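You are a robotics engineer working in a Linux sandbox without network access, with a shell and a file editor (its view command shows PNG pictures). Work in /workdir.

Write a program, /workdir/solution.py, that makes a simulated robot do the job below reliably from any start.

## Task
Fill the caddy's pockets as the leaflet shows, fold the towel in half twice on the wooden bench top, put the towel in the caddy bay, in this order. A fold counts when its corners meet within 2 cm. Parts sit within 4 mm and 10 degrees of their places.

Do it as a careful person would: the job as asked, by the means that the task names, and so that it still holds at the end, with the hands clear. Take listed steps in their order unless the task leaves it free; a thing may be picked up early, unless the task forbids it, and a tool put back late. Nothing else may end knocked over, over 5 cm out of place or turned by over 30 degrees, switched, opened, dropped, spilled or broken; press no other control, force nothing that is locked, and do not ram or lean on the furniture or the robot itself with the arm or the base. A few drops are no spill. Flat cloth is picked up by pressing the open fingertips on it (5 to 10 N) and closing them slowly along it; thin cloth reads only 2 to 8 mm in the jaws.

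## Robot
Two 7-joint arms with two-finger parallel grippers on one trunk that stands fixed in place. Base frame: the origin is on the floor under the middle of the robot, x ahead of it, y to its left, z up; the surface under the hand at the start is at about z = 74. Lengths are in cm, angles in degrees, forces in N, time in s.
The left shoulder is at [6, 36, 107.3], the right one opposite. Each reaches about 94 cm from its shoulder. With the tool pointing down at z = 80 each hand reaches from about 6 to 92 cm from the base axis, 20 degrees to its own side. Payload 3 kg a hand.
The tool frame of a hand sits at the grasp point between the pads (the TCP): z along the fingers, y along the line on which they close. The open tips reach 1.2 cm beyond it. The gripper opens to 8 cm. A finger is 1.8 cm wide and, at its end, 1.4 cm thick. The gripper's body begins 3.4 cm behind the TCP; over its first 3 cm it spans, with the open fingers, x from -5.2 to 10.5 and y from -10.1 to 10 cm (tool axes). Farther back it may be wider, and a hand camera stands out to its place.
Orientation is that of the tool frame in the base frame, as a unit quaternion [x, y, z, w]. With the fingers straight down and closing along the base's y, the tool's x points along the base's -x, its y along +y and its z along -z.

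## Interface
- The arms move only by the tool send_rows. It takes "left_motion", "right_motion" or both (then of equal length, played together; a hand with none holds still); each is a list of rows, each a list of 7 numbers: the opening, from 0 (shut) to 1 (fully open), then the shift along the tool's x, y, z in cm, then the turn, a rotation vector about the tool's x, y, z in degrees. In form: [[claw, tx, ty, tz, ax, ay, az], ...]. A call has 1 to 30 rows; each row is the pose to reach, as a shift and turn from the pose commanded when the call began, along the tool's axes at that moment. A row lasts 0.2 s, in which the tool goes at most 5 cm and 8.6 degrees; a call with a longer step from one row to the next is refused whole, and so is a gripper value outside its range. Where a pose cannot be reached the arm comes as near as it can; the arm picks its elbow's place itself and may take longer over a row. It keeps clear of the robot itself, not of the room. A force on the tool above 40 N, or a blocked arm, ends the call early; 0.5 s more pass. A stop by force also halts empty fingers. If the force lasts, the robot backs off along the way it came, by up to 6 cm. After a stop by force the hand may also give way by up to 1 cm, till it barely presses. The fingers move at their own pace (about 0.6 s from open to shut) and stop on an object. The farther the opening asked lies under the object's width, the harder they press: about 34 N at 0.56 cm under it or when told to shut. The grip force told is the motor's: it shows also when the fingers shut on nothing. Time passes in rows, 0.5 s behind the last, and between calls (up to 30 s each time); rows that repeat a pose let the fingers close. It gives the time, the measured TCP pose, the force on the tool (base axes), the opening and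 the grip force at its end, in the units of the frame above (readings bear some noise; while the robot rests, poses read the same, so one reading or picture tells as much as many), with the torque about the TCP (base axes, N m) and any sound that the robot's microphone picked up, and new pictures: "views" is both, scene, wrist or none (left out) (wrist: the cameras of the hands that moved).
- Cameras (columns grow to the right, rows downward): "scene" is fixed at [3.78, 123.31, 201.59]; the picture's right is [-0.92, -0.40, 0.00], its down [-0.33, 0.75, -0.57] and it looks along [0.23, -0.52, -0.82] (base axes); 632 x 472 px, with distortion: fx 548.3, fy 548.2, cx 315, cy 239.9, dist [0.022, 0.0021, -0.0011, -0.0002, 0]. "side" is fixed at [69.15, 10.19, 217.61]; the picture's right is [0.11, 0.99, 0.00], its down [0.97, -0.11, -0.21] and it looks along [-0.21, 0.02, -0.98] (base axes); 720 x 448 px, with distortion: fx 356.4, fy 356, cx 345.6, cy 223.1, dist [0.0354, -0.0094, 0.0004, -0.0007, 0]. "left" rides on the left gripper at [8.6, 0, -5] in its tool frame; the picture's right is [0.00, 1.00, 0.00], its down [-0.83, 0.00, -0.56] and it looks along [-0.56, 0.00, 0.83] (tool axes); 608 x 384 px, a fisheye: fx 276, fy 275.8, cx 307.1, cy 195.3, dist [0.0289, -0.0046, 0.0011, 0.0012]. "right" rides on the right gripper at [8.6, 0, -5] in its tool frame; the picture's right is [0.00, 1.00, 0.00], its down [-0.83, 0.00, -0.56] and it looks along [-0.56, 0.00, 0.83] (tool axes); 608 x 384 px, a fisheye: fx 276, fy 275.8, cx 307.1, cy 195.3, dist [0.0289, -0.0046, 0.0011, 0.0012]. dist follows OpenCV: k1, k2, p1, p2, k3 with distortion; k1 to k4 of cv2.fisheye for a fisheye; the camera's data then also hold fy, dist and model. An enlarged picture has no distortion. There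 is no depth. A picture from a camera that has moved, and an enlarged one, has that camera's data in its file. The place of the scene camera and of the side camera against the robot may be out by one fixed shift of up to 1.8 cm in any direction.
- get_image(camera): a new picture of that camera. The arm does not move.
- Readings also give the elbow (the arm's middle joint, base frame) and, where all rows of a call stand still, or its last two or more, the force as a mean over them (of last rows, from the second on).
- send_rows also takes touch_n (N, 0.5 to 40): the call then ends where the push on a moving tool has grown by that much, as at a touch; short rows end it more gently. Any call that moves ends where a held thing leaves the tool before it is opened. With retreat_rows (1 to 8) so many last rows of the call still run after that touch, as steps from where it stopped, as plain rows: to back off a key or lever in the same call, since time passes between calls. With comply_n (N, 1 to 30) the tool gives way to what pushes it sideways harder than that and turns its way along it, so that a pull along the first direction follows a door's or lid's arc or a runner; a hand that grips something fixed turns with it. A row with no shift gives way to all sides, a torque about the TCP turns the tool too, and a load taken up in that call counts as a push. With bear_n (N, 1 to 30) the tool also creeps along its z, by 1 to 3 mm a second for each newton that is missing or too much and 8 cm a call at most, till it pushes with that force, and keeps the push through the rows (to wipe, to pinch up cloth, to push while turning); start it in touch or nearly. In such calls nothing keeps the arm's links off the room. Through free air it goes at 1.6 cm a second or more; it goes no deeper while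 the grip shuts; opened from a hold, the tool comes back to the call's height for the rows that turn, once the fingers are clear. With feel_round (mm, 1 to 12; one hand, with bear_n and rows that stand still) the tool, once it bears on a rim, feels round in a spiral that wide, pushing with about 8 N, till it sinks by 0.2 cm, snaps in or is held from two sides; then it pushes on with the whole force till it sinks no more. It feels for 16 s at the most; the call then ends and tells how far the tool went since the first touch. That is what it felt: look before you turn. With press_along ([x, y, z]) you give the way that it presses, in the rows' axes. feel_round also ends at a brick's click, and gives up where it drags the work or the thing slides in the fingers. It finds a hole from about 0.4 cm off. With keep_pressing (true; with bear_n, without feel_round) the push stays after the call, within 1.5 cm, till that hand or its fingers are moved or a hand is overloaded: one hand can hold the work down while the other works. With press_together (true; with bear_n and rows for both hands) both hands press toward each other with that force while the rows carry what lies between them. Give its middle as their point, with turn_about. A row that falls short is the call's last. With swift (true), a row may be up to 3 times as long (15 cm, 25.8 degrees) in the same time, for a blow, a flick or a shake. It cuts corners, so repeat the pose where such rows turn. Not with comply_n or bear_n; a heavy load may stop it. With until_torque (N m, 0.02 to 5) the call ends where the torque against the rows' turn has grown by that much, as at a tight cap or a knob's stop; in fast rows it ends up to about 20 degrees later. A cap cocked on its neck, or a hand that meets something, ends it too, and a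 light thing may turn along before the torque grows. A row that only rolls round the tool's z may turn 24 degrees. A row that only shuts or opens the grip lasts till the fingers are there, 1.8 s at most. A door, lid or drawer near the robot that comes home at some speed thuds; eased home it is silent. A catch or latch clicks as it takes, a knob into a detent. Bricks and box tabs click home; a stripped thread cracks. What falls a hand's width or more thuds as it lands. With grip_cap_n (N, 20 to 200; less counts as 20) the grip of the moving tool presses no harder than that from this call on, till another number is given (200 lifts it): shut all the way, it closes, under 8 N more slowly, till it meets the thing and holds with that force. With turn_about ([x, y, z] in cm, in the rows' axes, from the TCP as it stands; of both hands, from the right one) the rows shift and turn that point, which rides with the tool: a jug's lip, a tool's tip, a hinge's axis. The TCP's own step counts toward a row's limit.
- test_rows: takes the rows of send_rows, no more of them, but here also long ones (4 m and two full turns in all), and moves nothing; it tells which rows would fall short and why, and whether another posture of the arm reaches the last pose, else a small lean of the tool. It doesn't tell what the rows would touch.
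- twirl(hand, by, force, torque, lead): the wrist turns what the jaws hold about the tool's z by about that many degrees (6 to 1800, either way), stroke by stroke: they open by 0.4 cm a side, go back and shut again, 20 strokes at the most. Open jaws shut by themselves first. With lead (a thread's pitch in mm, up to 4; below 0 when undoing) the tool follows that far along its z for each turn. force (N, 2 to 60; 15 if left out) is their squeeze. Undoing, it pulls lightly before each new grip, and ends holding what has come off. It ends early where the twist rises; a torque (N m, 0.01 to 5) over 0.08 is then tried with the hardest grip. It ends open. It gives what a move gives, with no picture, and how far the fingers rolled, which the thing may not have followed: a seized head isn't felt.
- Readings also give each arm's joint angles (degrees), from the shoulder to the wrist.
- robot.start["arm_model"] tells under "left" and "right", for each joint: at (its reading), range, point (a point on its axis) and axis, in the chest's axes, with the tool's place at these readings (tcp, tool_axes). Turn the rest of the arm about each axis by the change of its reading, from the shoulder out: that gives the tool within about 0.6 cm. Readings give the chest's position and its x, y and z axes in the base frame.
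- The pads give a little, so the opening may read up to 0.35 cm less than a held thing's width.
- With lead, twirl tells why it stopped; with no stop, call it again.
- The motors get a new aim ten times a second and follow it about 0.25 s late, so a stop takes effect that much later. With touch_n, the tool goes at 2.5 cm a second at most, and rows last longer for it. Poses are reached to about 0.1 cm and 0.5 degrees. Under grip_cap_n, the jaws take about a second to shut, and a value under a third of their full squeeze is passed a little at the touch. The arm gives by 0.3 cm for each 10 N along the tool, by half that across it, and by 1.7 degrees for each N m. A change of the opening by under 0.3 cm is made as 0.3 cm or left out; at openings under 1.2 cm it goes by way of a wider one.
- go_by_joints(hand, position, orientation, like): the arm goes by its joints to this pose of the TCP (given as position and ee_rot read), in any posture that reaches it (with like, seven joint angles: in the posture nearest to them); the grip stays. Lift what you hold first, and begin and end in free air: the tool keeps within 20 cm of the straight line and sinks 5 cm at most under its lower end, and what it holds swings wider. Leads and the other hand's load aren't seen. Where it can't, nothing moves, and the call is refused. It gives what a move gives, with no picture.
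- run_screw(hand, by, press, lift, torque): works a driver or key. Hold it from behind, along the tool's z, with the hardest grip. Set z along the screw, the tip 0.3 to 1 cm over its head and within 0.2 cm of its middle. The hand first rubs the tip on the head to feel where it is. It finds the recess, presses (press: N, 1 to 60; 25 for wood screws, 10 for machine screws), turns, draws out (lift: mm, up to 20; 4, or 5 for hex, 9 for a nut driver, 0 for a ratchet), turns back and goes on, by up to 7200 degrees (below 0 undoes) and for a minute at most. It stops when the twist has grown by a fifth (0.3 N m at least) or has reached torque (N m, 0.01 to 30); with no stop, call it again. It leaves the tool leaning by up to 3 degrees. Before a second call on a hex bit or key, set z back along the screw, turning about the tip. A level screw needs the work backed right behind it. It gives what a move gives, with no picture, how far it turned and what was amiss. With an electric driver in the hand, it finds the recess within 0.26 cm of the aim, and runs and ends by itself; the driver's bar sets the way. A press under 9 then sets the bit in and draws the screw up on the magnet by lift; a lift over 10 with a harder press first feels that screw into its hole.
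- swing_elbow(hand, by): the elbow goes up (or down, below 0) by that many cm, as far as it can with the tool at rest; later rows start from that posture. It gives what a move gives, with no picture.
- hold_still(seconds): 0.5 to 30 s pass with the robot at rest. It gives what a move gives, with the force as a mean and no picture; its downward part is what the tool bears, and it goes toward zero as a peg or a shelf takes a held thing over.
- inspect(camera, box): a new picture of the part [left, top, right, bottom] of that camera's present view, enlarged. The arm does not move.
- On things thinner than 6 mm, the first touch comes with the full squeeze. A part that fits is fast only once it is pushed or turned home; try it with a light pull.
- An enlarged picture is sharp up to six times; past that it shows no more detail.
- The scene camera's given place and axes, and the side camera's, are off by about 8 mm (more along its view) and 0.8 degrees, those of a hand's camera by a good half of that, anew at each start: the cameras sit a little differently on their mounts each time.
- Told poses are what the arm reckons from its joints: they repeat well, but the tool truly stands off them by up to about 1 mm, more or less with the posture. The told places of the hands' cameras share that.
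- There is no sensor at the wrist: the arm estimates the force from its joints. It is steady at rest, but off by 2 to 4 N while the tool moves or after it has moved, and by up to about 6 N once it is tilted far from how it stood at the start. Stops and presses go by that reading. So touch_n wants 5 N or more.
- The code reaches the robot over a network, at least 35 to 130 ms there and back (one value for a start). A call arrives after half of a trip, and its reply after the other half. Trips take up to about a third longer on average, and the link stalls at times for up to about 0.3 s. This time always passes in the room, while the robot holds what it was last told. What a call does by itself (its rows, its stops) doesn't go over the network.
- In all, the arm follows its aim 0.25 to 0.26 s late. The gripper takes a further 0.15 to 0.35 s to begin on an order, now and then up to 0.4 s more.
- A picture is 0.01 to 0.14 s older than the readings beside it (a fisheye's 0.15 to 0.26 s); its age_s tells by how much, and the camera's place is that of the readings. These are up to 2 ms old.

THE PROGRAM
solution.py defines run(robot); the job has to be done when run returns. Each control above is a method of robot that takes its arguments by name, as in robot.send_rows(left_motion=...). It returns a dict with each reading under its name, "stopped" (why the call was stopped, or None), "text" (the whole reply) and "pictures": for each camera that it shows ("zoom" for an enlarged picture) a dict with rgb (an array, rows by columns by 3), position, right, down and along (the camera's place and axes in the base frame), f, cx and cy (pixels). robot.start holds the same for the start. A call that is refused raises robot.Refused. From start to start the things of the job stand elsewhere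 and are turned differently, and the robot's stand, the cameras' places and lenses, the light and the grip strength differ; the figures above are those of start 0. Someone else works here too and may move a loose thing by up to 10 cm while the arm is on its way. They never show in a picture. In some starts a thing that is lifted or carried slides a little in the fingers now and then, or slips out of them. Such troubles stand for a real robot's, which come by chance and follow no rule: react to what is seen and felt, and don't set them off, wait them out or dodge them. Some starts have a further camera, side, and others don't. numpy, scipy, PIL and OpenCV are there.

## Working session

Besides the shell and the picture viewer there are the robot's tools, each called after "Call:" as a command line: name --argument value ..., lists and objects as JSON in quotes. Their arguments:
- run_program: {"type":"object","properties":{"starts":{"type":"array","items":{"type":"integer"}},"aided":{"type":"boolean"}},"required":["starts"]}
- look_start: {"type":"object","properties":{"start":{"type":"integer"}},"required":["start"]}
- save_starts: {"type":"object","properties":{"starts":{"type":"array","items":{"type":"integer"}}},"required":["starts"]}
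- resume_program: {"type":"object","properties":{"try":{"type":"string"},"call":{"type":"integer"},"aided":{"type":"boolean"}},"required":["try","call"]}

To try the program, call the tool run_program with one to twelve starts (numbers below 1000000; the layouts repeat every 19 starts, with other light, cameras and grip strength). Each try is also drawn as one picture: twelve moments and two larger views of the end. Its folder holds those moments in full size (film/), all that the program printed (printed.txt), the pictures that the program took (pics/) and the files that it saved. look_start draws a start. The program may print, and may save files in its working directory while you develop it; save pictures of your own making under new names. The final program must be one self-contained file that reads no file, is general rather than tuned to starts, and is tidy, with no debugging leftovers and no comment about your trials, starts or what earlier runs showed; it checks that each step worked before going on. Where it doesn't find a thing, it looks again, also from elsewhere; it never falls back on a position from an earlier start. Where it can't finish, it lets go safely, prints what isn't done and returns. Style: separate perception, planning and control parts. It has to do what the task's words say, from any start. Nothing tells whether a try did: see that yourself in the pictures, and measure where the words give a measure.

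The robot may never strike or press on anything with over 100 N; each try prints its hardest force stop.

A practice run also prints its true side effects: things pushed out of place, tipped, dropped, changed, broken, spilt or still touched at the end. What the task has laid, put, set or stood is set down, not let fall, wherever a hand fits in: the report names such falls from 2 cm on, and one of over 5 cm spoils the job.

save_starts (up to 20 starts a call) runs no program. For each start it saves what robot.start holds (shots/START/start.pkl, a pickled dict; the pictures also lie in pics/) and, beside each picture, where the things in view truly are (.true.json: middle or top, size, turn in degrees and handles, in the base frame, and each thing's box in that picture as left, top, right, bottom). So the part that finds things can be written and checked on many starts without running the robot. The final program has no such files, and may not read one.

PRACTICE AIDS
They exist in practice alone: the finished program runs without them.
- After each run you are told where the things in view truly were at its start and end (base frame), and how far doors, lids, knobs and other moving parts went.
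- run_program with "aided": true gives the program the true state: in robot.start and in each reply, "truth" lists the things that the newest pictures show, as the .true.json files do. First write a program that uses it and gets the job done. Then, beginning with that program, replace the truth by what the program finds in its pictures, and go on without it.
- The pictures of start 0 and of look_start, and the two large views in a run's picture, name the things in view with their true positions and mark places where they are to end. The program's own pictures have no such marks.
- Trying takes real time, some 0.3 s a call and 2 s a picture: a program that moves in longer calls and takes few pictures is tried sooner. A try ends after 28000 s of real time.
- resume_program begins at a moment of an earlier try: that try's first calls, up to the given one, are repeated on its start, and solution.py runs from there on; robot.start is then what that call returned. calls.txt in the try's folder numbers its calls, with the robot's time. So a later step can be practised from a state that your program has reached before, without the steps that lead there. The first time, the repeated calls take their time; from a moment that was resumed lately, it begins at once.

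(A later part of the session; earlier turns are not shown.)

```bash
cd /workdir && cat src/d_find.py; sed -n 60,142p src/b_models.py
```

```text
# ======================================================================================
# Perception: the caddy and the parts
# ======================================================================================

GROUND = np.stack(np.meshgrid(np.arange(22, 90, 0.5), np.arange(-75, 85, 0.5), [TABLE], indexing='ij'), -1)[:, :, 0]
PART_COLOURS = ('green', 'purple', 'yellow', 'red', 'blue')


@dataclass(eq=False)
class Part:
    kind: Kind
    pose: Pose
    sunk: float = 0.0           # how deep it stands in a hole
    quality: float = 0.0        # the share of its outline that the pictures bear out
    examined: bool = False      # it has been looked at from close by since it last moved

    @property
    def solids(self):
        return self.kind.above(self.sunk)

    @property
    def centre(self):
        return self.pose(self.kind.middle)

    @property
    def tilt(self):
        return angle_between(self.pose.R[:, 2], Z)


@dataclass(eq=False)
class Scene:
    """What is known to stand on the benches."""
    caddy: Pose
    board: Pose = None
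    leaflet: Pose = None
    bare: np.ndarray = None     # per cell of GROUND: was the bare bench seen there?
    clutter: np.ndarray = None  # per cell of GROUND: does something without a model stand there?
    parts: list = field(default_factory=list)

    def goal(self, pocket):
        """The pose of a pocket's part when it is home."""
        return self.caddy @ Pose((*pocket[1], CADDY_FLOOR), turn(Z, -90))

    def holds(self, pocket, part):
        """Does the part sit in this pocket, the right way round?"""
        distance, angle = self.goal(pocket).gap(part.pose)
        return part.kind is pocket[0] and distance < 0.45 and (part.tilt if part.kind.round else angle) < 10

    def is_filled(self, pocket):
        return any(self.holds(pocket, part) for part in self.parts)

    def is_home(self, part):
        return any(self.holds(pocket, part) for pocket in POCKETS)

    def move_caddy(self, pose):
        """Take over a new pose of the caddy, with the parts that are in it."""
        for part in [part for part in self.parts if self.is_home(part)]:
            part.pose = pose @ self.caddy.inv() @ part.pose
        self.caddy = pose

    def fixtures(self):
        """The things that parts may rest on, as (solid, pose)."""
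        return [(s, self.caddy) for s in CADDY_BODY] + [(s, self.board) for s in BOARD if self.board]

    def holes_at(self, point, kind):
        """The holes in which a kind of part may stand at a point: the height of each one's floor, and its depth."""
        holes = [(self.goal(pocket).p, FOAM_TOP - CADDY_FLOOR, 0.7) for pocket in POCKETS if pocket[0] is kind]
        if kind is CELL and self.board:
            holes += [(self.board((*middle, BOARD_TOP)), BLOCK_TOP - BOARD_TOP, 1.6) for middle in BLOCK_HOLES]
        return [(floor[2], depth) for floor, depth, slack in holes if np.linalg.norm((floor - point)[:2]) < slack]

    def height_under(self, points):
        """The height of the highest surface under some points."""
        heights = [TABLE]
        for solid, pose in self.fixtures():
            local, low, high = pose.inv()(points)[:, :2], solid.corners.min(0), solid.corners.max(0)
            if ((local > low[:2]) & (local < high[:2])).all(1).any():
                heights.append(TABLE + high[2])
        return max(heights)


def slid(pose, x, pivot):
    """A pose shifted by x[:2] in the level plane and turned by x[2] (radians) about an upright axis."""
    spin = turn(Z, np.degrees(x[2]))
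    return Pose(pivot + spin @ (pose.p - pivot) + (x[0], x[1], 0), spin @ pose.R)


def fit_on_level(solids, pose, pivot, views, reaches, spacing=0.3, inertia=0.5):
    """Fit a thing that keeps its height and tilt. With inertia it stays put where the views tell little."""
    cameras = [v.pose for v in views]
    x = fit_outlines(solids, lambda x: (slid(pose, x, pivot), cameras), 3, views, reaches, spacing,
                     lambda x: x * (1, 1, 4) * inertia)
    return slid(pose, x, pivot)


def from_above(view, colour, height=0.0):
    """A colour class resampled on the GROUND grid, at some height over the bench."""
    return sample(view.colour(colour), view.project(GROUND + height * Z))


def on_ground(grid, points):
    """Look up a GROUND grid at some points."""
    return sample(np.float32(grid), (np.asarray(points) - GROUND[0, 0])[..., 1::-1] * 2)


def largest_patch(mask):
    labels, count = ndimage.label(mask)
    return labels == 1 + np.argmax(np.bincount(labels.ravel())[1:]) if count else mask


def match_pattern(layers, angles, least):
    """The level pose at which some GROUND grids agree best with their patterns (functions of x and y), or None."""
    offsets = GROUND[:97, :97] - GROUND[48, 48]
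    best, pose = least, None
    for angle in angles:
        x, y, _ = np.moveaxis(offsets @ turn(Z, angle), -1, 0)
        score = sum(cv2.filter2D(grid, -1, np.float32(pattern(x, y)), borderType=cv2.BORDER_CONSTANT)
                    for grid, pattern in layers) / 4
        if score.max() > best:
            best, pose = score.max(), Pose(GROUND.reshape(-1, 3)[score.argmax()], turn(Z, angle))
    return pose


def spot_caddy(view):
    """A first pose of the caddy from one picture taken from above, or None."""
    def bay(x, y):
        return 2.0 * ((abs(x) < 15.3) & (abs(y) < 14.2)) - ((abs(x) < 17.5) & (abs(y) < 16.5)) - strip(x, y)

    def strip(x, y):
        return (abs(x) < 14.9) & (abs(y + 10) < 3.8)

    return match_pattern([(from_above(view, 'orange', CADDY_RIM), bay), (from_above(view, 'foam', FOAM_TOP), strip)],
                         range(0, 360, 3), least=300)


def find_board(views, caddy):
    """The pose of the spares board, which lies alongside the caddy, or None."""
    def plate(x, y):
        return 2.0 * ((abs(x + 2) < 12.8) & (abs(y) < 4.5)) - ((abs(x + 2) < 15) & (abs(y) < 6))

    brown = np.mean([from_above(v, 'brown', BOARD_TOP) - from_above(v, 'wood', BOARD_TOP) for v in views], axis=0)
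    brown[GROUND[..., 0] < BENCH_EDGE + 1] = 0
    guesses = [match_pattern([(brown, plate)], [heading(caddy.R[:, 0]) + a], least=40) for a in range(-20, 21, 4)]
    boards = [fit_on_level(BOARD[:1], guess, guess.p, views, (1.0, 0.6, 0.3), 0.6) for guess in guesses if guess]
    return max(boards, key=lambda board: outline_score(BOARD[:1], board, views)[0], default=None)


def find_leaflet(views, caddy):
    """The pose of the leaflet behind the caddy, or None."""
    white = np.max([from_above(v, 'white') for v in views], axis=0) > 0.5
    wood = np.max([from_above(v, 'wood') for v in views], axis=0) > 0.5
    behind = (GROUND[..., 0] > caddy.p[0] + 15.5) & (GROUND[..., 1] > caddy.p[1] - 24)
    points = GROUND[largest_patch(ndimage.binary_opening(white & ~wood & behind, iterations=2))]
    if len(points) < 400:
        return None
    front = points[:, 0].min()
    return Pose((front, points[points[:, 0] < front + 10, 1].min(), TABLE))


def map_benches(views, scene):
    """Note where the benches are bare, and where things without a model stand on them."""
    scene.bare = np.max([from_above(v, c) for v in views for c in ('wood', 'glare', 'grey')], axis=0) > 0.5
    known = np.zeros(scene.bare.shape, bool)
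    for solid, pose in scene.fixtures() + [(s, scene.leaflet) for s in LEAFLET if scene.leaflet]:
        local = pose.inv()(GROUND)[..., :2]
        known |= ((local > solid.corners.min(0)[:2] - 3) & (local < solid.corners.max(0)[:2] + 3)).all(-1)
    for part in scene.parts:
        known |= np.linalg.norm((GROUND - part.centre)[..., :2], axis=-1) < 6
    seen = np.max([sample(v.clear, v.project(GROUND)) for v in views], axis=0) > 0.5
    scene.clutter = ndimage.binary_opening(seen & ~scene.bare & ~known & (GROUND[..., 0] > BENCH_EDGE + 1), iterations=2)


def caddy_in_view(views, caddy, parts):
    """The views with some parts blanked out, and the pieces of the caddy that they leave to be seen."""
    things = [part.pose(1.05 * part.kind.corners) for part in parts]
    floors = [floor for floor, pocket in zip(POCKET_FLOORS, POCKETS)
              if all(np.linalg.norm(caddy((*pocket[1], CADDY_FLOOR)) - part.pose.p) > 1.5 for part in parts)]
    return [view.without(things) for view in views], CADDY + floors


def calibrate(views, caddy, parts=(), inertia=0.0):
    """Find the camera's true seat on its mount, and the caddy's pose, from the caddy's outlines."""
    masked, solids = caddy_in_view(views, caddy, parts)

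    def state(x):
        return slid(caddy, x, caddy.p), [v.told.nudged(x[3:]) for v in views]

    def prior(x):
        return x * (inertia, inertia, 10 * inertia, 2, 2, 2, 100, 100, 100)

    rough = fit_outlines(CADDY, state, 9, masked, (3, 2.5, 2, 1.5, 1, 0.7, 0.5), 0.6, prior)
    x = rough + fit_outlines(solids, lambda x: state(rough + x), 9, masked,
                             (0.4, 0.3, 0.25, 0.2), 0.4, lambda x: prior(rough + x))
    views[0].mount.error = x[3:]
    for view in views:
        view.refresh()
    return state(x)[0]


def refit_caddy(views, caddy, parts, reaches=(0.5, 0.3, 0.2)):
    """The caddy's pose brought up to date, and the share of its outline that the views bear out."""
    views, solids = caddy_in_view(views, caddy, parts)
    caddy = fit_on_level(solids, caddy, caddy.p, views, reaches, inertia=20 if reaches[0] < 1 else 0.5)
    matched, shown = outline_score(CADDY, caddy, views)
    return caddy, matched / max(shown, 1.0)


def evidence(view, colour, caddy):
    """Per pixel: 1 for a part's own colour, 0 where something else may hide it, below 0 for the background."""
    own, unsure = view.colour(colour), np.max([view.colour(c) for c in PART_COLOURS], axis=0)
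    if colour == 'black':
        # The foam and the floor under the bench are dark as well; against the foam, bright metal tells.
        foam = view.region(caddy([(x, y, FOAM_TOP) for x in range(-15, 16, 5) for y in (-14.2, -5.8)]))
        rows, cols = own.shape
        uv = np.stack(np.meshgrid(np.arange(0, cols, 4), np.arange(0, rows, 4)), -1)
        bench = cv2.resize(np.float32(view.on_plane(uv, TABLE)[..., 0] > BENCH_EDGE), (cols, rows))
        unsure = np.max([unsure, own, view.colour('grey')], axis=0)
        own = np.where(foam > 0, view.colour('grey'), own * bench)
    return own - 0.7 * (view.clear - np.maximum(unsure, own))


def vote_for_places(views, colours, caddy, low, high, step=0.5):
    """For each colour, the points in space that most views show in that colour, best first."""
    axes = [np.arange(a, b, step) for a, b in zip(low, high)]
    grid = np.stack(np.meshgrid(*axes, indexing='ij'), -1)
    votes = {c: np.zeros(grid.shape[:3], np.float32) for c in colours}
    for view in views:
        uv = view.project(grid)
        for colour in colours:
            votes[colour] += sample(evidence(view, colour, caddy), uv)
    places = {}
    for colour, volume in votes.items():
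        volume = ndimage.gaussian_filter(volume, 0.5 / step)
        places[colour] = []
        while len(places[colour]) < 6 and volume.max() > 0.7:
            peak = np.unravel_index(np.argmax(volume), volume.shape)
            near = np.linalg.norm(grid - grid[peak], axis=-1)
            labels, _ = ndimage.label((volume > 0.7 * volume[peak]) & (near < 7))
            blob = labels == labels[peak]
            places[colour].append(grid[blob].mean(0))
            volume[ndimage.binary_dilation(blob, iterations=3) | (near < 1.5)] = 0
    return places


def resting_turns(kind):
    """Orientations in which a part may be met: standing, leaning or lying."""
    if kind.round:
        tips = [(turn(X, 45), 360), (turn(X, 90), 360)]
        return [np.eye(3)] + [turn(Z, a) @ tip for tip, span in tips for a in range(0, span, 30)]
    tips = [(np.eye(3), 180), (turn(X, 35), 360), (turn(X, 90), 360), (turn(Y, 90), 360), (turn(Y, 35), 360)]
    return [turn(Z, a) @ tip for tip, span in tips for a in range(0, span, 30)]


def fit_freely(part, views, reaches, spacing=0.4):
    middle, cameras = Pose(part.kind.middle), [v.pose for v in views]

    def placed(x):
        return (part.pose @ middle).nudged(x) @ middle.inv()

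    x = fit_outlines(part.solids, lambda x: (placed(x), cameras), 6, views, reaches, spacing,
                     lambda x: x * (0.5, 0.5, 0.5, 1.5, 1.5, 1.5))
    return replace(part, pose=placed(x))


def fit_level(part, views, reaches):
    return replace(part, pose=fit_on_level(part.solids, part.pose, part.centre, views, reaches))


def fit_held(kind, held, views):
    """The pose of a part in the tool frame, and its quality. It may have slid, or also pitched, in the jaws."""
    tool, cameras = views[0].tool, [v.pose for v in views]

    def slipped(x):
        return Pose(x[:3], turn(Y, np.degrees(x[3]))) @ held

    fits, narrow, wide = [], (0.3, 0.2, 0.12), (1.0, 0.7, 0.4, 0.2, 0.12)
    for reaches, stiffness, handicap in ((narrow, 1e5, 0.0), (wide, 1e5, 0.04), (wide, 300, 0.1)):
        x = fit_outlines(kind.solids, lambda x: (tool @ slipped(x), cameras), 4, views, reaches, 0.15,
                         lambda x: x * (40, 10, 40, stiffness))
        fits.append((rated(Part(kind, tool @ slipped(x)), views).quality - handicap, slipped(x)))
    LOG('   fits', [(round(q, 2), (f.p - held.p).round(2).tolist(), round(f.gap(held)[1], 1)) for q, f in fits])  # DEV
    return max(fits, key=lambda fit: fit[0])


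def settled(part, scene):
    """The ways in which a nearly level part may rest: exactly level, on a surface or in a hole."""
    kind, up = part.kind, part.pose.R.T @ Z
    level = [Z, -Z, unit(up * (1, 1, 0))] if kind.round else [Z, -Z, X, -X, Y, -Y]
    nearest = max(level, key=lambda axis: axis @ up)
    lean = angle_between(nearest, up)
    if lean > 20:
        return []
    R = part.pose.R @ turn(np.cross(nearest, up), lean)
    pose = Pose(part.centre - R @ kind.middle, R)
    corners = pose(kind.corners)
    rests = [(scene.height_under(part.centre + share * (corners - part.centre)), 0.0) for share in (0.0, 0.7)]
    if nearest[2] > 0.5:
        rests = scene.holes_at(pose.p, kind) or rests
    foot = corners[:, 2].min()
    return [Part(kind, pose.shifted(Z * (height - foot)), sunk) for height, sunk in set(rests)
            if height - 1.2 < foot < height + 1.2 + sunk]


def mark_score(mark, colour, pose, view):
    """Positive where a picture shows a part's mark in its place, negative where it is missing."""
    frame, (rows, cols) = pose @ mark.frame, mark.pattern.shape
    spare = 2
    u, v = np.meshgrid((np.arange(-spare, cols + spare) + 0.5) / cols - 0.5,
                       0.5 - (np.arange(-spare, rows + spare) + 0.5) / rows)
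    uv = view.project(frame(np.stack([u * mark.size[0], v * mark.size[1], 0 * u], -1)))
    facing = frame.R[:, 2] @ unit(view.pose.p - frame.p)
    rgb = sample(view.rgb, uv)
    foreign = max(colour_map(rgb, other).mean() for other in PART_COLOURS if other != colour)
    if facing < 0.3 or sample(view.clear, uv).min() < 0.5 or colour_map(rgb, colour).mean() < 0.2 or foreign > 0.08:
        return 0.0      # it is turned away, or something stands before it
    light = rgb[..., 0] + rgb[..., 1]
    match = cv2.matchTemplate(light, cv2.GaussianBlur(mark.pattern, (0, 0), 0.7), cv2.TM_CCOEFF_NORMED).max()
    strength = ramp(light.std() / light.mean(), 0.02, 0.08)
    return (match * strength - 0.3) * facing * min(view.pixels_per_cm(frame.p) / 10, 3)


def likeness(part, views):
    """How well the pictures bear a part out, with its outlines and its mark."""
    under = max(TABLE - 0.3 - part.pose(part.kind.corners)[:, 2].min(), 0)
    upside_down = part.pose.R[2, 2] < -0.5
    marks = sum(mark_score(mark, part.kind.colour, part.pose, view) for mark in part.kind.marks for view in views)
    return outline_score(part.solids, part.pose, views)[0] + 20 * marks - 20 * under - 6 * upside_down


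def lookalikes(part):
    """The poses of a part that have nearly the same outline."""
    kind = part.kind
    spins = [0] if kind.round else [0, 180]
    tips = [0, 90, 180, 270] if kind in (FUSES, SERVO) else [0, 180]
    pivot = Pose(kind.solids[0].corners.mean(0))
    return [Part(kind, part.pose @ pivot @ Pose(R=turn(Y, tip) @ turn(Z, spin)) @ pivot.inv())
            for tip in tips for spin in spins]


def polish(part, views, scene):
    """Settle which way round a roughly placed part is and what it rests on: (likeness, finely fitted part)."""
    ranked = []
    for other in lookalikes(part):
        other = fit_freely(other, views, (0.5, 0.3, 0.2))
        ranked.append((likeness(other, views), other))
    ranked.sort(key=lambda entry: -entry[0])
    for _, other in ranked[:3]:
        for level in settled(other, scene):
            favour = 0.12 if level.pose.gap(other.pose)[1] < 8 else 0.05
            level = fit_level(level, views, (0.8, 0.4, 0.2))
            ranked.append((likeness(level, views) + favour * abs(ranked[0][0]), level))
    score, best = max(ranked, key=lambda entry: entry[0])
    return score, rated(best, views)


def rated(part, views):
    matched, shown = outline_score([s for s in part.solids[:2] if s.colour], part.pose, views)
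    return replace(part, quality=matched / max(shown, 8.0))


def fit_part(kind, place, views, scene, guesses=()):
    """The part of this kind whose main colour lies about a place."""
    anchor = kind.solids[0].corners.mean(0)
    parts = [Part(kind, Pose(place - R @ anchor, R)) for R in resting_turns(kind)]
    for reaches, spacing, keep in (((1.2, 0.8), 0.8, 10), ((0.8, 0.5, 0.3), 0.5, 10)):
        parts = [fit_freely(part, views, reaches, spacing) for part in parts]
        parts.sort(key=lambda part: -outline_score(kind.solids[:1], part.pose, views, reaches[-1] / 2, spacing)[0])
        parts = parts[:keep]
    level = [part for part in parts if settled(part, scene)]
    starts = dict.fromkeys([*guesses, parts[0], *level[:1]])
    return max((polish(part, views, scene) for part in starts), key=lambda entry: entry[0])[1]


def find_parts(views, wanted, scene, low, high):
    """Look within a box of space for the wanted kinds of parts, apart from those that the scene has."""
    places = vote_for_places(views, {kind.colour for kind in wanted}, scene.caddy, low, high)
    parts = []
    for kind in dict.fromkeys(wanted):
        found, count = [], wanted.count(kind)
        for place in places[kind.colour]:
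            if sum(part.quality > 0.5 for part in found) == count:
                break
            part = fit_part(kind, place, views, scene)
            if part.quality > 0.35 and all(np.linalg.norm(part.centre - p.centre) > 1.8 for p in found + scene.parts):
                found.append(part)
        parts += sorted(found, key=lambda part: -part.quality)[:count]
    return parts
def well(x, y, size, rim, floor, colour):
    """The floor of a round (one size) or oblong (two sizes) recess."""
    solid = disc(size[0], rim, colour) if len(size) == 1 else box(*size, (rim, rim), colour, Z)
    return replace(solid, corners=solid.corners + (x, y, 0), depth=rim - floor)


@dataclass(eq=False)
class Mark:
    """A printed patch that tells a part's faces apart: its frame, size and pattern of brightness."""
    frame: Pose
    size: tuple
    pattern: np.ndarray


def lettering(text, ink):
    """The pattern of a line of text that fills the middle of its patch; ink is 1 (light) or -1 (dark)."""
    sheet = np.zeros((120, 600), np.uint8)
    cv2.putText(sheet, text, (20, 90), cv2.FONT_HERSHEY_SIMPLEX, 2.5, 255, 9)
    x, y, w, h = cv2.boundingRect(sheet)
    line = cv2.resize(sheet[y:y + h, x:x + w], (40, 10), interpolation=cv2.INTER_AREA)
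    return ink * np.pad(line, 3).astype(np.float32)


@dataclass(eq=False)
class Kind:
    """A kind of part. Its frame is at the middle of its foot, z up and x along its long side."""
    name: str
    size: tuple             # of the body that the jaws hold: length, thickness, height
    solids: list
    marks: tuple = ()

    @property
    def round(self):
        return self.size[0] == self.size[1]

    @property
    def colour(self):
        return self.solids[0].colour

    @property
    def corners(self):
        return np.vstack([s.corners for s in self.solids])

    @property
    def middle(self):
        return Z * self.size[2] / 2

    def above(self, height):
        """What shows of the part when it is sunk this deep into a hole."""
        return [replace(s, corners=np.maximum(s.corners, (-np.inf, -np.inf, height))) for s in self.solids]


SEAM = -np.pad(np.ones((1, 20), np.float32), ((4, 4), (0, 0)))
BATTERY = Kind('battery pack', (5.6, 2.0, 6.6),
               [rounded(box(5.6, 2.0, (0, 6.6), 'green'), 0.35), box(1.6, 0.7, (6.6, 7.2), 'yellow')],
               (Mark(Pose((0, -1.0, 4.5), turn(X, 90)), (4.4, 1.6), lettering('7.4 V', 1)),))
CELL = Kind('cell', (2.1, 2.1, 6.9), [cylinder(2.08, (0, 6.88), 'purple')],
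            (Mark(Pose((0, 0, 6.9)), (1.8, 1.8),
                  np.float32(np.hypot(*np.mgrid[-0.9:0.9:12j, -0.9:0.9:12j]) < 0.75)),))
MOTOR = Kind('motor', (3.6, 3.6, 5.2),
             [cylinder(3.6, (1.5, 4.05), 'black', covered=(-1, 1)), disc(3.5, 5.2, 'grey'),
              cylinder(3.6, (0, 5.2)), cylinder(1.3, (5.2, 5.55)), cylinder(0.32, (5.55, 6.8))])
FUSES = Kind('fuse case', (4.5, 2.3, 4.4), [rounded(box(4.46, 2.26, (0, 4.4), 'yellow'), 0.15)],
             (Mark(Pose((0, 0, 4.4)), (3.55, 1.15), lettering('FUSES', -1)),
              Mark(Pose((0, -1.13, 3.7), turn(X, 90)), (3.4, 0.7), SEAM),
              Mark(Pose((0, 1.13, 3.7), turn(X, -90)), (3.4, 0.7), SEAM)))
POT = Kind('grease pot', (3.3, 3.3, 5.0),
           [cylinder(3.34, (3.8, 4.95), 'red', covered=(-1,)), cylinder(3.2, (0, 3.8), 'white', covered=(1,))],
           (Mark(Pose((0, 0, 5.0)), (2.7, 0.75), lettering('GREASE', 1)),))
SERVO = Kind('servo', (4.0, 2.0, 3.7),
             [rounded(box(4.0, 2.0, (0, 3.7), 'blue'), 0.08), cylinder(1.88, (3.82, 4.12), 'white', x=1.0),
              box((-2.7, -2.0), 1.8, (2.7, 2.95), 'blue'), box((2.0, 2.7), 1.8, (2.7, 2.95), 'blue')])

# The caddy's frame is at the middle of its underside, x along the row of pockets, y toward the bay.
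# The pockets are listed in the leaflet's order: part, middle, size.
POCKETS = [(BATTERY, (12.4, -10.0), (2.2, 5.8)),
           (CELL, (7.7, -8.05), (2.26,)),
           (CELL, (7.7, -11.95), (2.26,)),
           (MOTOR, (2.5, -10.0), (3.8,)),
           (FUSES, (-2.7, -10.0), (2.4, 4.6)),
           (POT, (-7.7, -10.0), (3.4,)),
           (SERVO, (-12.6, -10.0), (2.2, 4.2))]
CADDY_FLOOR, FOAM_TOP, CADDY_RIM = 0.6, 2.6, 3.0
```

```bash
cd /workdir && cat src/c_view.py; ls runs/103_start1071/pics | head -12
```

```text
# ======================================================================================
# Perception: pictures, colours and outlines
# ======================================================================================

WOOD_RGB = vec(215, 192, 140)       # pictures are balanced so that the bench shows this colour


def ramp(value, low, high):
    return np.clip((value - low) / (high - low), 0, 1)


def band(value, *steps):
    return ramp(value, steps[0], steps[1]) * ramp(value, steps[3], steps[2])


def colour_map(rgb, name):
    """How much each pixel looks like a colour class, from 0 to 1."""
    r, g, b = np.moveaxis(rgb, -1, 0)
    top = rgb.max(-1)
    scale = top + 20
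    chroma = (top - rgb.min(-1)) / scale
    if name == 'green':
        return ramp((g - np.maximum(r, b)) / scale, 0.04, 0.24)
    if name == 'blue':
        return ramp((b - r) / scale, 0.18, 0.42) * ramp((b - g) / scale, 0.08, 0.2) * ramp((g - r) / scale, -0.02, 0.06)
    if name == 'purple':
        return ramp((b - g) / scale, 0.1, 0.35) * ramp((r - g) / scale, 0.02, 0.1)
    if name == 'yellow':
        return ramp((g - b) / (g + 20), 0.36, 0.52) * ramp(g / (r + 1), 0.68, 0.78) * ramp(g / (r + 1), 1.25, 1.1)
    if name == 'red':
        return ramp((r - g) / scale, 0.3, 0.55) * ramp((g - b) / scale, 0.12, 0.05) * ramp((r - b) / scale, 0.2, 0.4)
    if name == 'orange':
        return ramp((r - g) / scale, 0.2, 0.42) * ramp((g - b) / scale, 0.04, 0.1)
    if name == 'foam':
        return ramp(top, 170, 100) * ramp((r - b) / scale, 0.45, 0.15)
    if name == 'black':
        return ramp(top, 85, 45) * ramp(chroma, 0.5, 0.35)
    if name == 'white':
        return ramp(top, 90, 140) * ramp(chroma, 0.25, 0.14) * ramp((r - b) / scale, -0.05, 0.0)
    if name == 'grey':
        return ramp(top, 80, 110) * ramp(chroma, 0.25, 0.12)
    if name == 'brown':
        return band(g / (r + 1), 0.66, 0.72, 0.81, 0.86) * band(b / (g + 1), 0.6, 0.67, 0.85, 0.92) * ramp(r, 50, 80)
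    if name == 'wood':
        return band(g / (r + 1), 0.8, 0.85, 0.96, 1.0) * band(b / (g + 1), 0.5, 0.58, 0.85, 0.92) * ramp(r, 60, 100)
    if name == 'glare':
        return ramp(np.minimum(r, g), 200, 220) * band(b / (g + 1), 0.5, 0.58, 0.92, 0.97)
    raise KeyError(name)


def sample(image, uv):
    """Bilinear lookup at pixel positions of any shape; zero outside the picture."""
    flat = np.asarray(uv, np.float32).reshape(-1, 2)
    spare = -len(flat) % 1024
    grid = np.vstack([flat, np.zeros((spare + 1024, 2), np.float32)]).reshape(-1, 1024, 2)
    values = cv2.remap(image, grid, None, cv2.INTER_LINEAR)
    return values.reshape(-1, *image.shape[2:])[:len(flat)].reshape(*np.shape(uv)[:-1], *image.shape[2:])


@dataclass
class Mount:
    """What has been learnt about a hand camera: its true seat and its colour balance."""
    error: np.ndarray = field(default_factory=lambda: np.zeros(6))
    gain: np.ndarray = field(default_factory=lambda: np.ones(3))


class View:
    """A hand camera's picture, with the geometry that ties it to the base frame."""

    def __init__(self, picture, mount, tool, opening):
        self.raw, self.mount, self.tool, self.opening = picture['rgb'], mount, tool, opening
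        u, _, vt = np.linalg.svd(np.array([picture['right'], picture['down'], picture['along']]).T)
        self.told = Pose(picture['position'], u @ vt)
        self.centre = vec(picture['cx'], picture['cy'])
        self.focal = vec(picture['f'], picture.get('fy', picture['f']))
        self.fisheye = picture['dist'] if picture.get('model') == 'fisheye' else None
        self.refresh()

    def refresh(self):
        """Take over the mount's present calibration."""
        self.pose = self.told.nudged(self.mount.error)
        self.rgb = cv2.GaussianBlur((self.raw * self.mount.gain).astype(np.float32), (0, 0), 0.6)
        self.maps = {}

    def _bend(self, angle):
        return angle * np.polyval([*self.fisheye[::-1], 1], angle * angle)

    def project(self, points, pose=None):
        pose = pose or self.pose
        local = (np.asarray(points, float) - pose.p) @ pose.R
        xy, z = local[..., :2], local[..., 2:]
        if self.fisheye is None:
            return self.centre + self.focal * xy / np.maximum(z, 1e-3)
        radius = np.sqrt((xy * xy).sum(-1, keepdims=True)) + 1e-9
        return self.centre + self.focal * xy / radius * self._bend(np.minimum(np.arctan2(radius, z), 1.5))

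    def rays(self, uv):
        xy = (np.asarray(uv, float) - self.centre) / self.focal
        if self.fisheye is None:
            return unit(np.concatenate([xy, np.ones_like(xy[..., :1])], -1)) @ self.pose.R.T
        radius = np.linalg.norm(xy, axis=-1, keepdims=True) + 1e-9
        angles = np.linspace(0, 1.5, 300)
        angle = np.interp(radius, self._bend(angles), angles)
        return np.concatenate([xy / radius * np.sin(angle), np.cos(angle)], -1) @ self.pose.R.T

    def on_plane(self, uv, z):
        rays = self.rays(uv)
        return self.pose.p + rays * (z - self.pose.p[2]) / np.minimum(rays[..., 2:], -1e-3)

    def pixels_per_cm(self, point):
        return self.focal[0] / np.linalg.norm(point - self.pose.p)

    def region(self, points):
        """A mask of the pixels within the convex outline of some points."""
        mask = np.zeros(self.raw.shape[:2], np.float32)
        return cv2.fillConvexPoly(mask, cv2.convexHull(self.project(points).round().astype(np.int32)), 1.0)

    def without(self, things):
        """The same view with some things, each given by its corners, blanked out."""
        hidden = np.max([1 - self.clear] + [self.region(corners) for corners in things], axis=0)
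        view = copy.copy(self)
        view.maps = {'clear': 1 - cv2.dilate(hidden, np.ones((5, 5)))}
        return view

    def colour(self, name):
        if name not in self.maps:
            self.maps[name] = colour_map(self.rgb, name).astype(np.float32) * self.clear
        return self.maps[name]

    @property
    def clear(self):
        """1 where the picture shows the room, 0 where it shows the hand or lies outside the lens."""
        if 'clear' not in self.maps:
            rows, cols = self.raw.shape[:2]
            uv = np.stack(np.meshgrid(np.arange(1.5, cols, 4), np.arange(1.5, rows, 4)), -1)
            rays = self.rays(uv) @ self.tool.R
            eye = self.tool.inv()(self.pose.p)
            hidden = np.zeros(uv.shape[:2], bool)
            for low, high in hand_boxes(self.opening)[:7]:
                near, far = (low - 0.15 - eye) / rays, (high + 0.15 - eye) / rays
                enter, leave = np.minimum(near, far).max(-1), np.maximum(near, far).min(-1)
                hidden |= (enter < leave) & (leave > 0)
            if self.fisheye is not None:
                hidden |= np.linalg.norm(uv - self.centre, axis=-1) > 0.485 * cols
            self.maps['clear'] = 1 - cv2.resize(hidden.astype(np.float32), (cols, rows))
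        return self.maps['clear']


def balance_colours(view):
    """Set the camera's gains from the wooden bench, which fills much of the view."""
    r, g, b = np.moveaxis(view.raw.astype(float) + 1, -1, 0)
    wood = (r > 120) & (abs(g / r - 0.9) < 0.08) & (abs(b / g - 0.76) < 0.12) & (view.clear > 0.5)
    if wood.sum() > 2000:
        view.mount.gain = WOOD_RGB / np.median(view.raw[wood], axis=0)
        view.refresh()


def outline(solid, pose, view, spacing):
    """Points along a solid's outline (model frame), their pixels and the outward normals there."""
    corners = pose(solid.corners)
    sight = unit(corners.mean(0) - view.pose.p)
    if solid.facing is not None and pose.R @ solid.facing @ sight > -0.15:
        return None
    across = unit(np.cross(sight, view.pose.R[:, 1]))
    local = (corners - view.pose.p) @ np.array([across, np.cross(across, sight), sight]).T
    if local[:, 2].min() < 1:
        return None
    ring = solid.corners[cv2.convexHull((local[:, :2] / local[:, 2:]).astype(np.float32), returnPoints=False)[:, 0]]
    edges = np.roll(ring, -1, 0) - ring
    lengths = np.linalg.norm(np.cross(edges @ pose.R.T, sight), axis=1) + 1e-9
    ends = np.cumsum(lengths)
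    along = np.arange(spacing / 2, ends[-1], spacing)
    index = np.searchsorted(ends, along)
    points = ring[index] + edges[index] * (1 - (ends[index] - along) / lengths[index])[:, None]
    eye, directions = pose.inv()(view.pose.p), edges[index]
    for end in solid.covered:
        # A band shows the near half of its rim at the end that faces the camera.
        level, near = end * (end * ring[:, 2]).max(), unit(eye * (1, 1, 0))
        rim = (abs(points[:, 2] - level) < 1e-6) & (end * (eye[2] - level) > 0) & (points @ near < 0)
        points[rim] -= 2 * np.outer(points[rim] @ near, near)
        directions[rim] -= 2 * np.outer(directions[rim] @ near, near)
    if solid.depth:
        # A recess shows the far edges of its floor, cut off by the near edges of its rim.
        outward = np.cross(edges, Z)
        outward *= np.sign((outward * (ring - ring.mean(0))).sum(1, keepdims=True))
        far = (outward[index] * (points - eye)).sum(1) > 0
        points[far, 2] -= solid.depth
        other_end = points + (eye - points) * (np.where(far, 1, -1) * solid.depth / (eye[2] - points[:, 2]))[:, None]
        seen = (other_end @ outward.T < (ring * outward).sum(1)).all(1)
        points, directions = points[seen], directions[seen]
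    uv = view.project(pose(points))
    tangent = unit(view.project(pose(points + 0.01 * directions)) - uv)
    normal = tangent[:, ::-1] * (1, -1)
    return points, uv, normal * np.sign(cv2.contourArea(view.project(pose(ring)).astype(np.float32), True))


def find_edges(view, colour, uv, normal, reach):
    """Along each normal, the offset (pixels) at which the colour class ends, and how clearly it does."""
    step = max(reach / 12, 0.5)
    width = max(int(2.0 / step), 2)
    count = int(reach / step) + 1
    offsets = np.arange(-count - width, count + width + 1) * step
    line = uv[:, None] + normal[:, None] * offsets[:, None]
    kernel = np.r_[np.ones(width), 0, -np.ones(width)] / width
    response = ndimage.correlate1d(sample(view.colour(colour), line), kernel)[:, width:-width]
    response *= ndimage.minimum_filter1d(sample(view.clear, line), 2 * width + 1)[:, width:-width] > 0.9
    offsets = offsets[width:-width]
    best = np.argmax(response * (1 - 0.4 * (offsets / offsets[-1]) ** 2), axis=1)
    contrast = response[np.arange(len(uv)), best] * (best > 0) * (best < len(offsets) - 1)
    # The class boundary is only near the true edge: settle on the steepest change of colour.
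    fine = np.arange(-2.5, 2.6, 0.5) * max(step, 1.0)
    colours = sample(view.rgb, uv[:, None] + normal[:, None] * (offsets[best, None] + fine)[..., None])
    change = unit(colours[:, -1] - colours[:, 0])
    slope = np.maximum(np.einsum('ijk,ik->ij', np.diff(colours, axis=1), change), 0) ** 2 + 1e-9
    return offsets[best] + slope @ (fine[1:] + fine[:-1]) / 2 / slope.sum(1), contrast


def match_outlines(solids, pose, view, reach, spacing):
    """Pair a model's outlines with colour edges: (model points, normals, edge pixels, contrasts)."""
    found = []
    pixels = max(reach * view.pixels_per_cm(pose.p), 2.5)
    for solid in solids:
        drawn = outline(solid, pose, view, spacing) if solid.colour else None
        if drawn is not None and len(drawn[0]):
            points, uv, normal = drawn
            offset, contrast = find_edges(view, solid.colour, uv, normal, pixels)
            keep = contrast > 0.3
            found.append((points[keep], normal[keep], (uv + normal * offset[:, None])[keep], contrast[keep]))
    empty = (np.zeros((0, 3)), np.zeros((0, 2)), np.zeros((0, 2)), np.zeros(0))
    return [np.concatenate(column) for column in zip(empty, *found)]


def fit_outlines(solids, state, unknowns, views, reaches, spacing, prior):
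    """Move a model till its outlines lie on the pictures' colour edges.

    state(x) gives the model's pose and the cameras' poses for a parameter vector x; prior(x) gives
    further residuals, in pixels. The search for edges narrows through the given reaches (cm).
    """
    x = np.zeros(unknowns)
    for reach in reaches:
        pose, cameras = state(x)
        for view, camera in zip(views, cameras):
            view.pose = camera
        matches = [match_outlines(solids, pose, view, reach, spacing) for view in views]
        contrast = np.concatenate([m[3] for m in matches])
        scale = np.concatenate([np.full(len(m[0]), max(0.3 * reach * v.pixels_per_cm(pose.p), 0.6))
                                for m, v in zip(matches, views)])

        def misfit(x):
            pose, cameras = state(x)
            return np.concatenate([((v.project(pose(m[0]), c) - m[2]) * m[1]).sum(1)
                                   for m, v, c in zip(matches, views, cameras)] + [prior(x)])

        error = misfit(x)
        slope = np.array([(misfit(x + 1e-4 * e) - error) / 1e-4 for e in np.eye(len(x))]).T
        step, weight = np.zeros(len(x)), np.ones(len(error))
        for _ in range(4):
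            left = (error + slope @ step)[:len(scale)]
            weight[:len(scale)] = contrast / (1 + (left / scale) ** 2) * np.minimum(1, 1.5 / scale) ** 2
            step = -np.linalg.solve(slope.T * weight @ slope + 1e-6 * np.eye(len(x)), slope.T * weight @ error)
        x = x + step
    return x


def outline_score(solids, pose, views, reach=0.2, spacing=0.3):
    """How much of a model's outline (cm, summed over the views) lies on edges, and how much is in view."""
    matched = shown = 0.0
    for view in views:
        pixels = max(reach * view.pixels_per_cm(pose.p), 1.5)
        for solid in solids:
            drawn = outline(solid, pose, view, spacing)
            if drawn is None or not len(drawn[0]):
                continue
            _, uv, normal = drawn
            clear = sample(view.clear, uv)
            if solid.colour:
                offset, contrast = find_edges(view, solid.colour, uv, normal, 2 * pixels)
                fit = ramp(contrast, 0.15, 0.5) * np.exp(-0.5 * (offset / pixels) ** 2)
            else:
                line = uv[:, None] + normal[:, None] * np.arange(-2.0, 3.0)[:, None] * min(pixels / 2, 1.5)
                colours = sample(view.rgb, line)
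                fit = ramp(np.linalg.norm(colours[:, 2:] - colours[:, :-2], axis=2).max(1), 15, 45)
            matched += spacing * fit @ clear
            shown += spacing * clear.sum()
    return matched, shown
000_left.json
000_left.png
000_right.json
000_right.png
000_scene.json
000_scene.png
000_side.json
000_side.png
003_right.json
003_right.png
006_right.json
006_right.png
```

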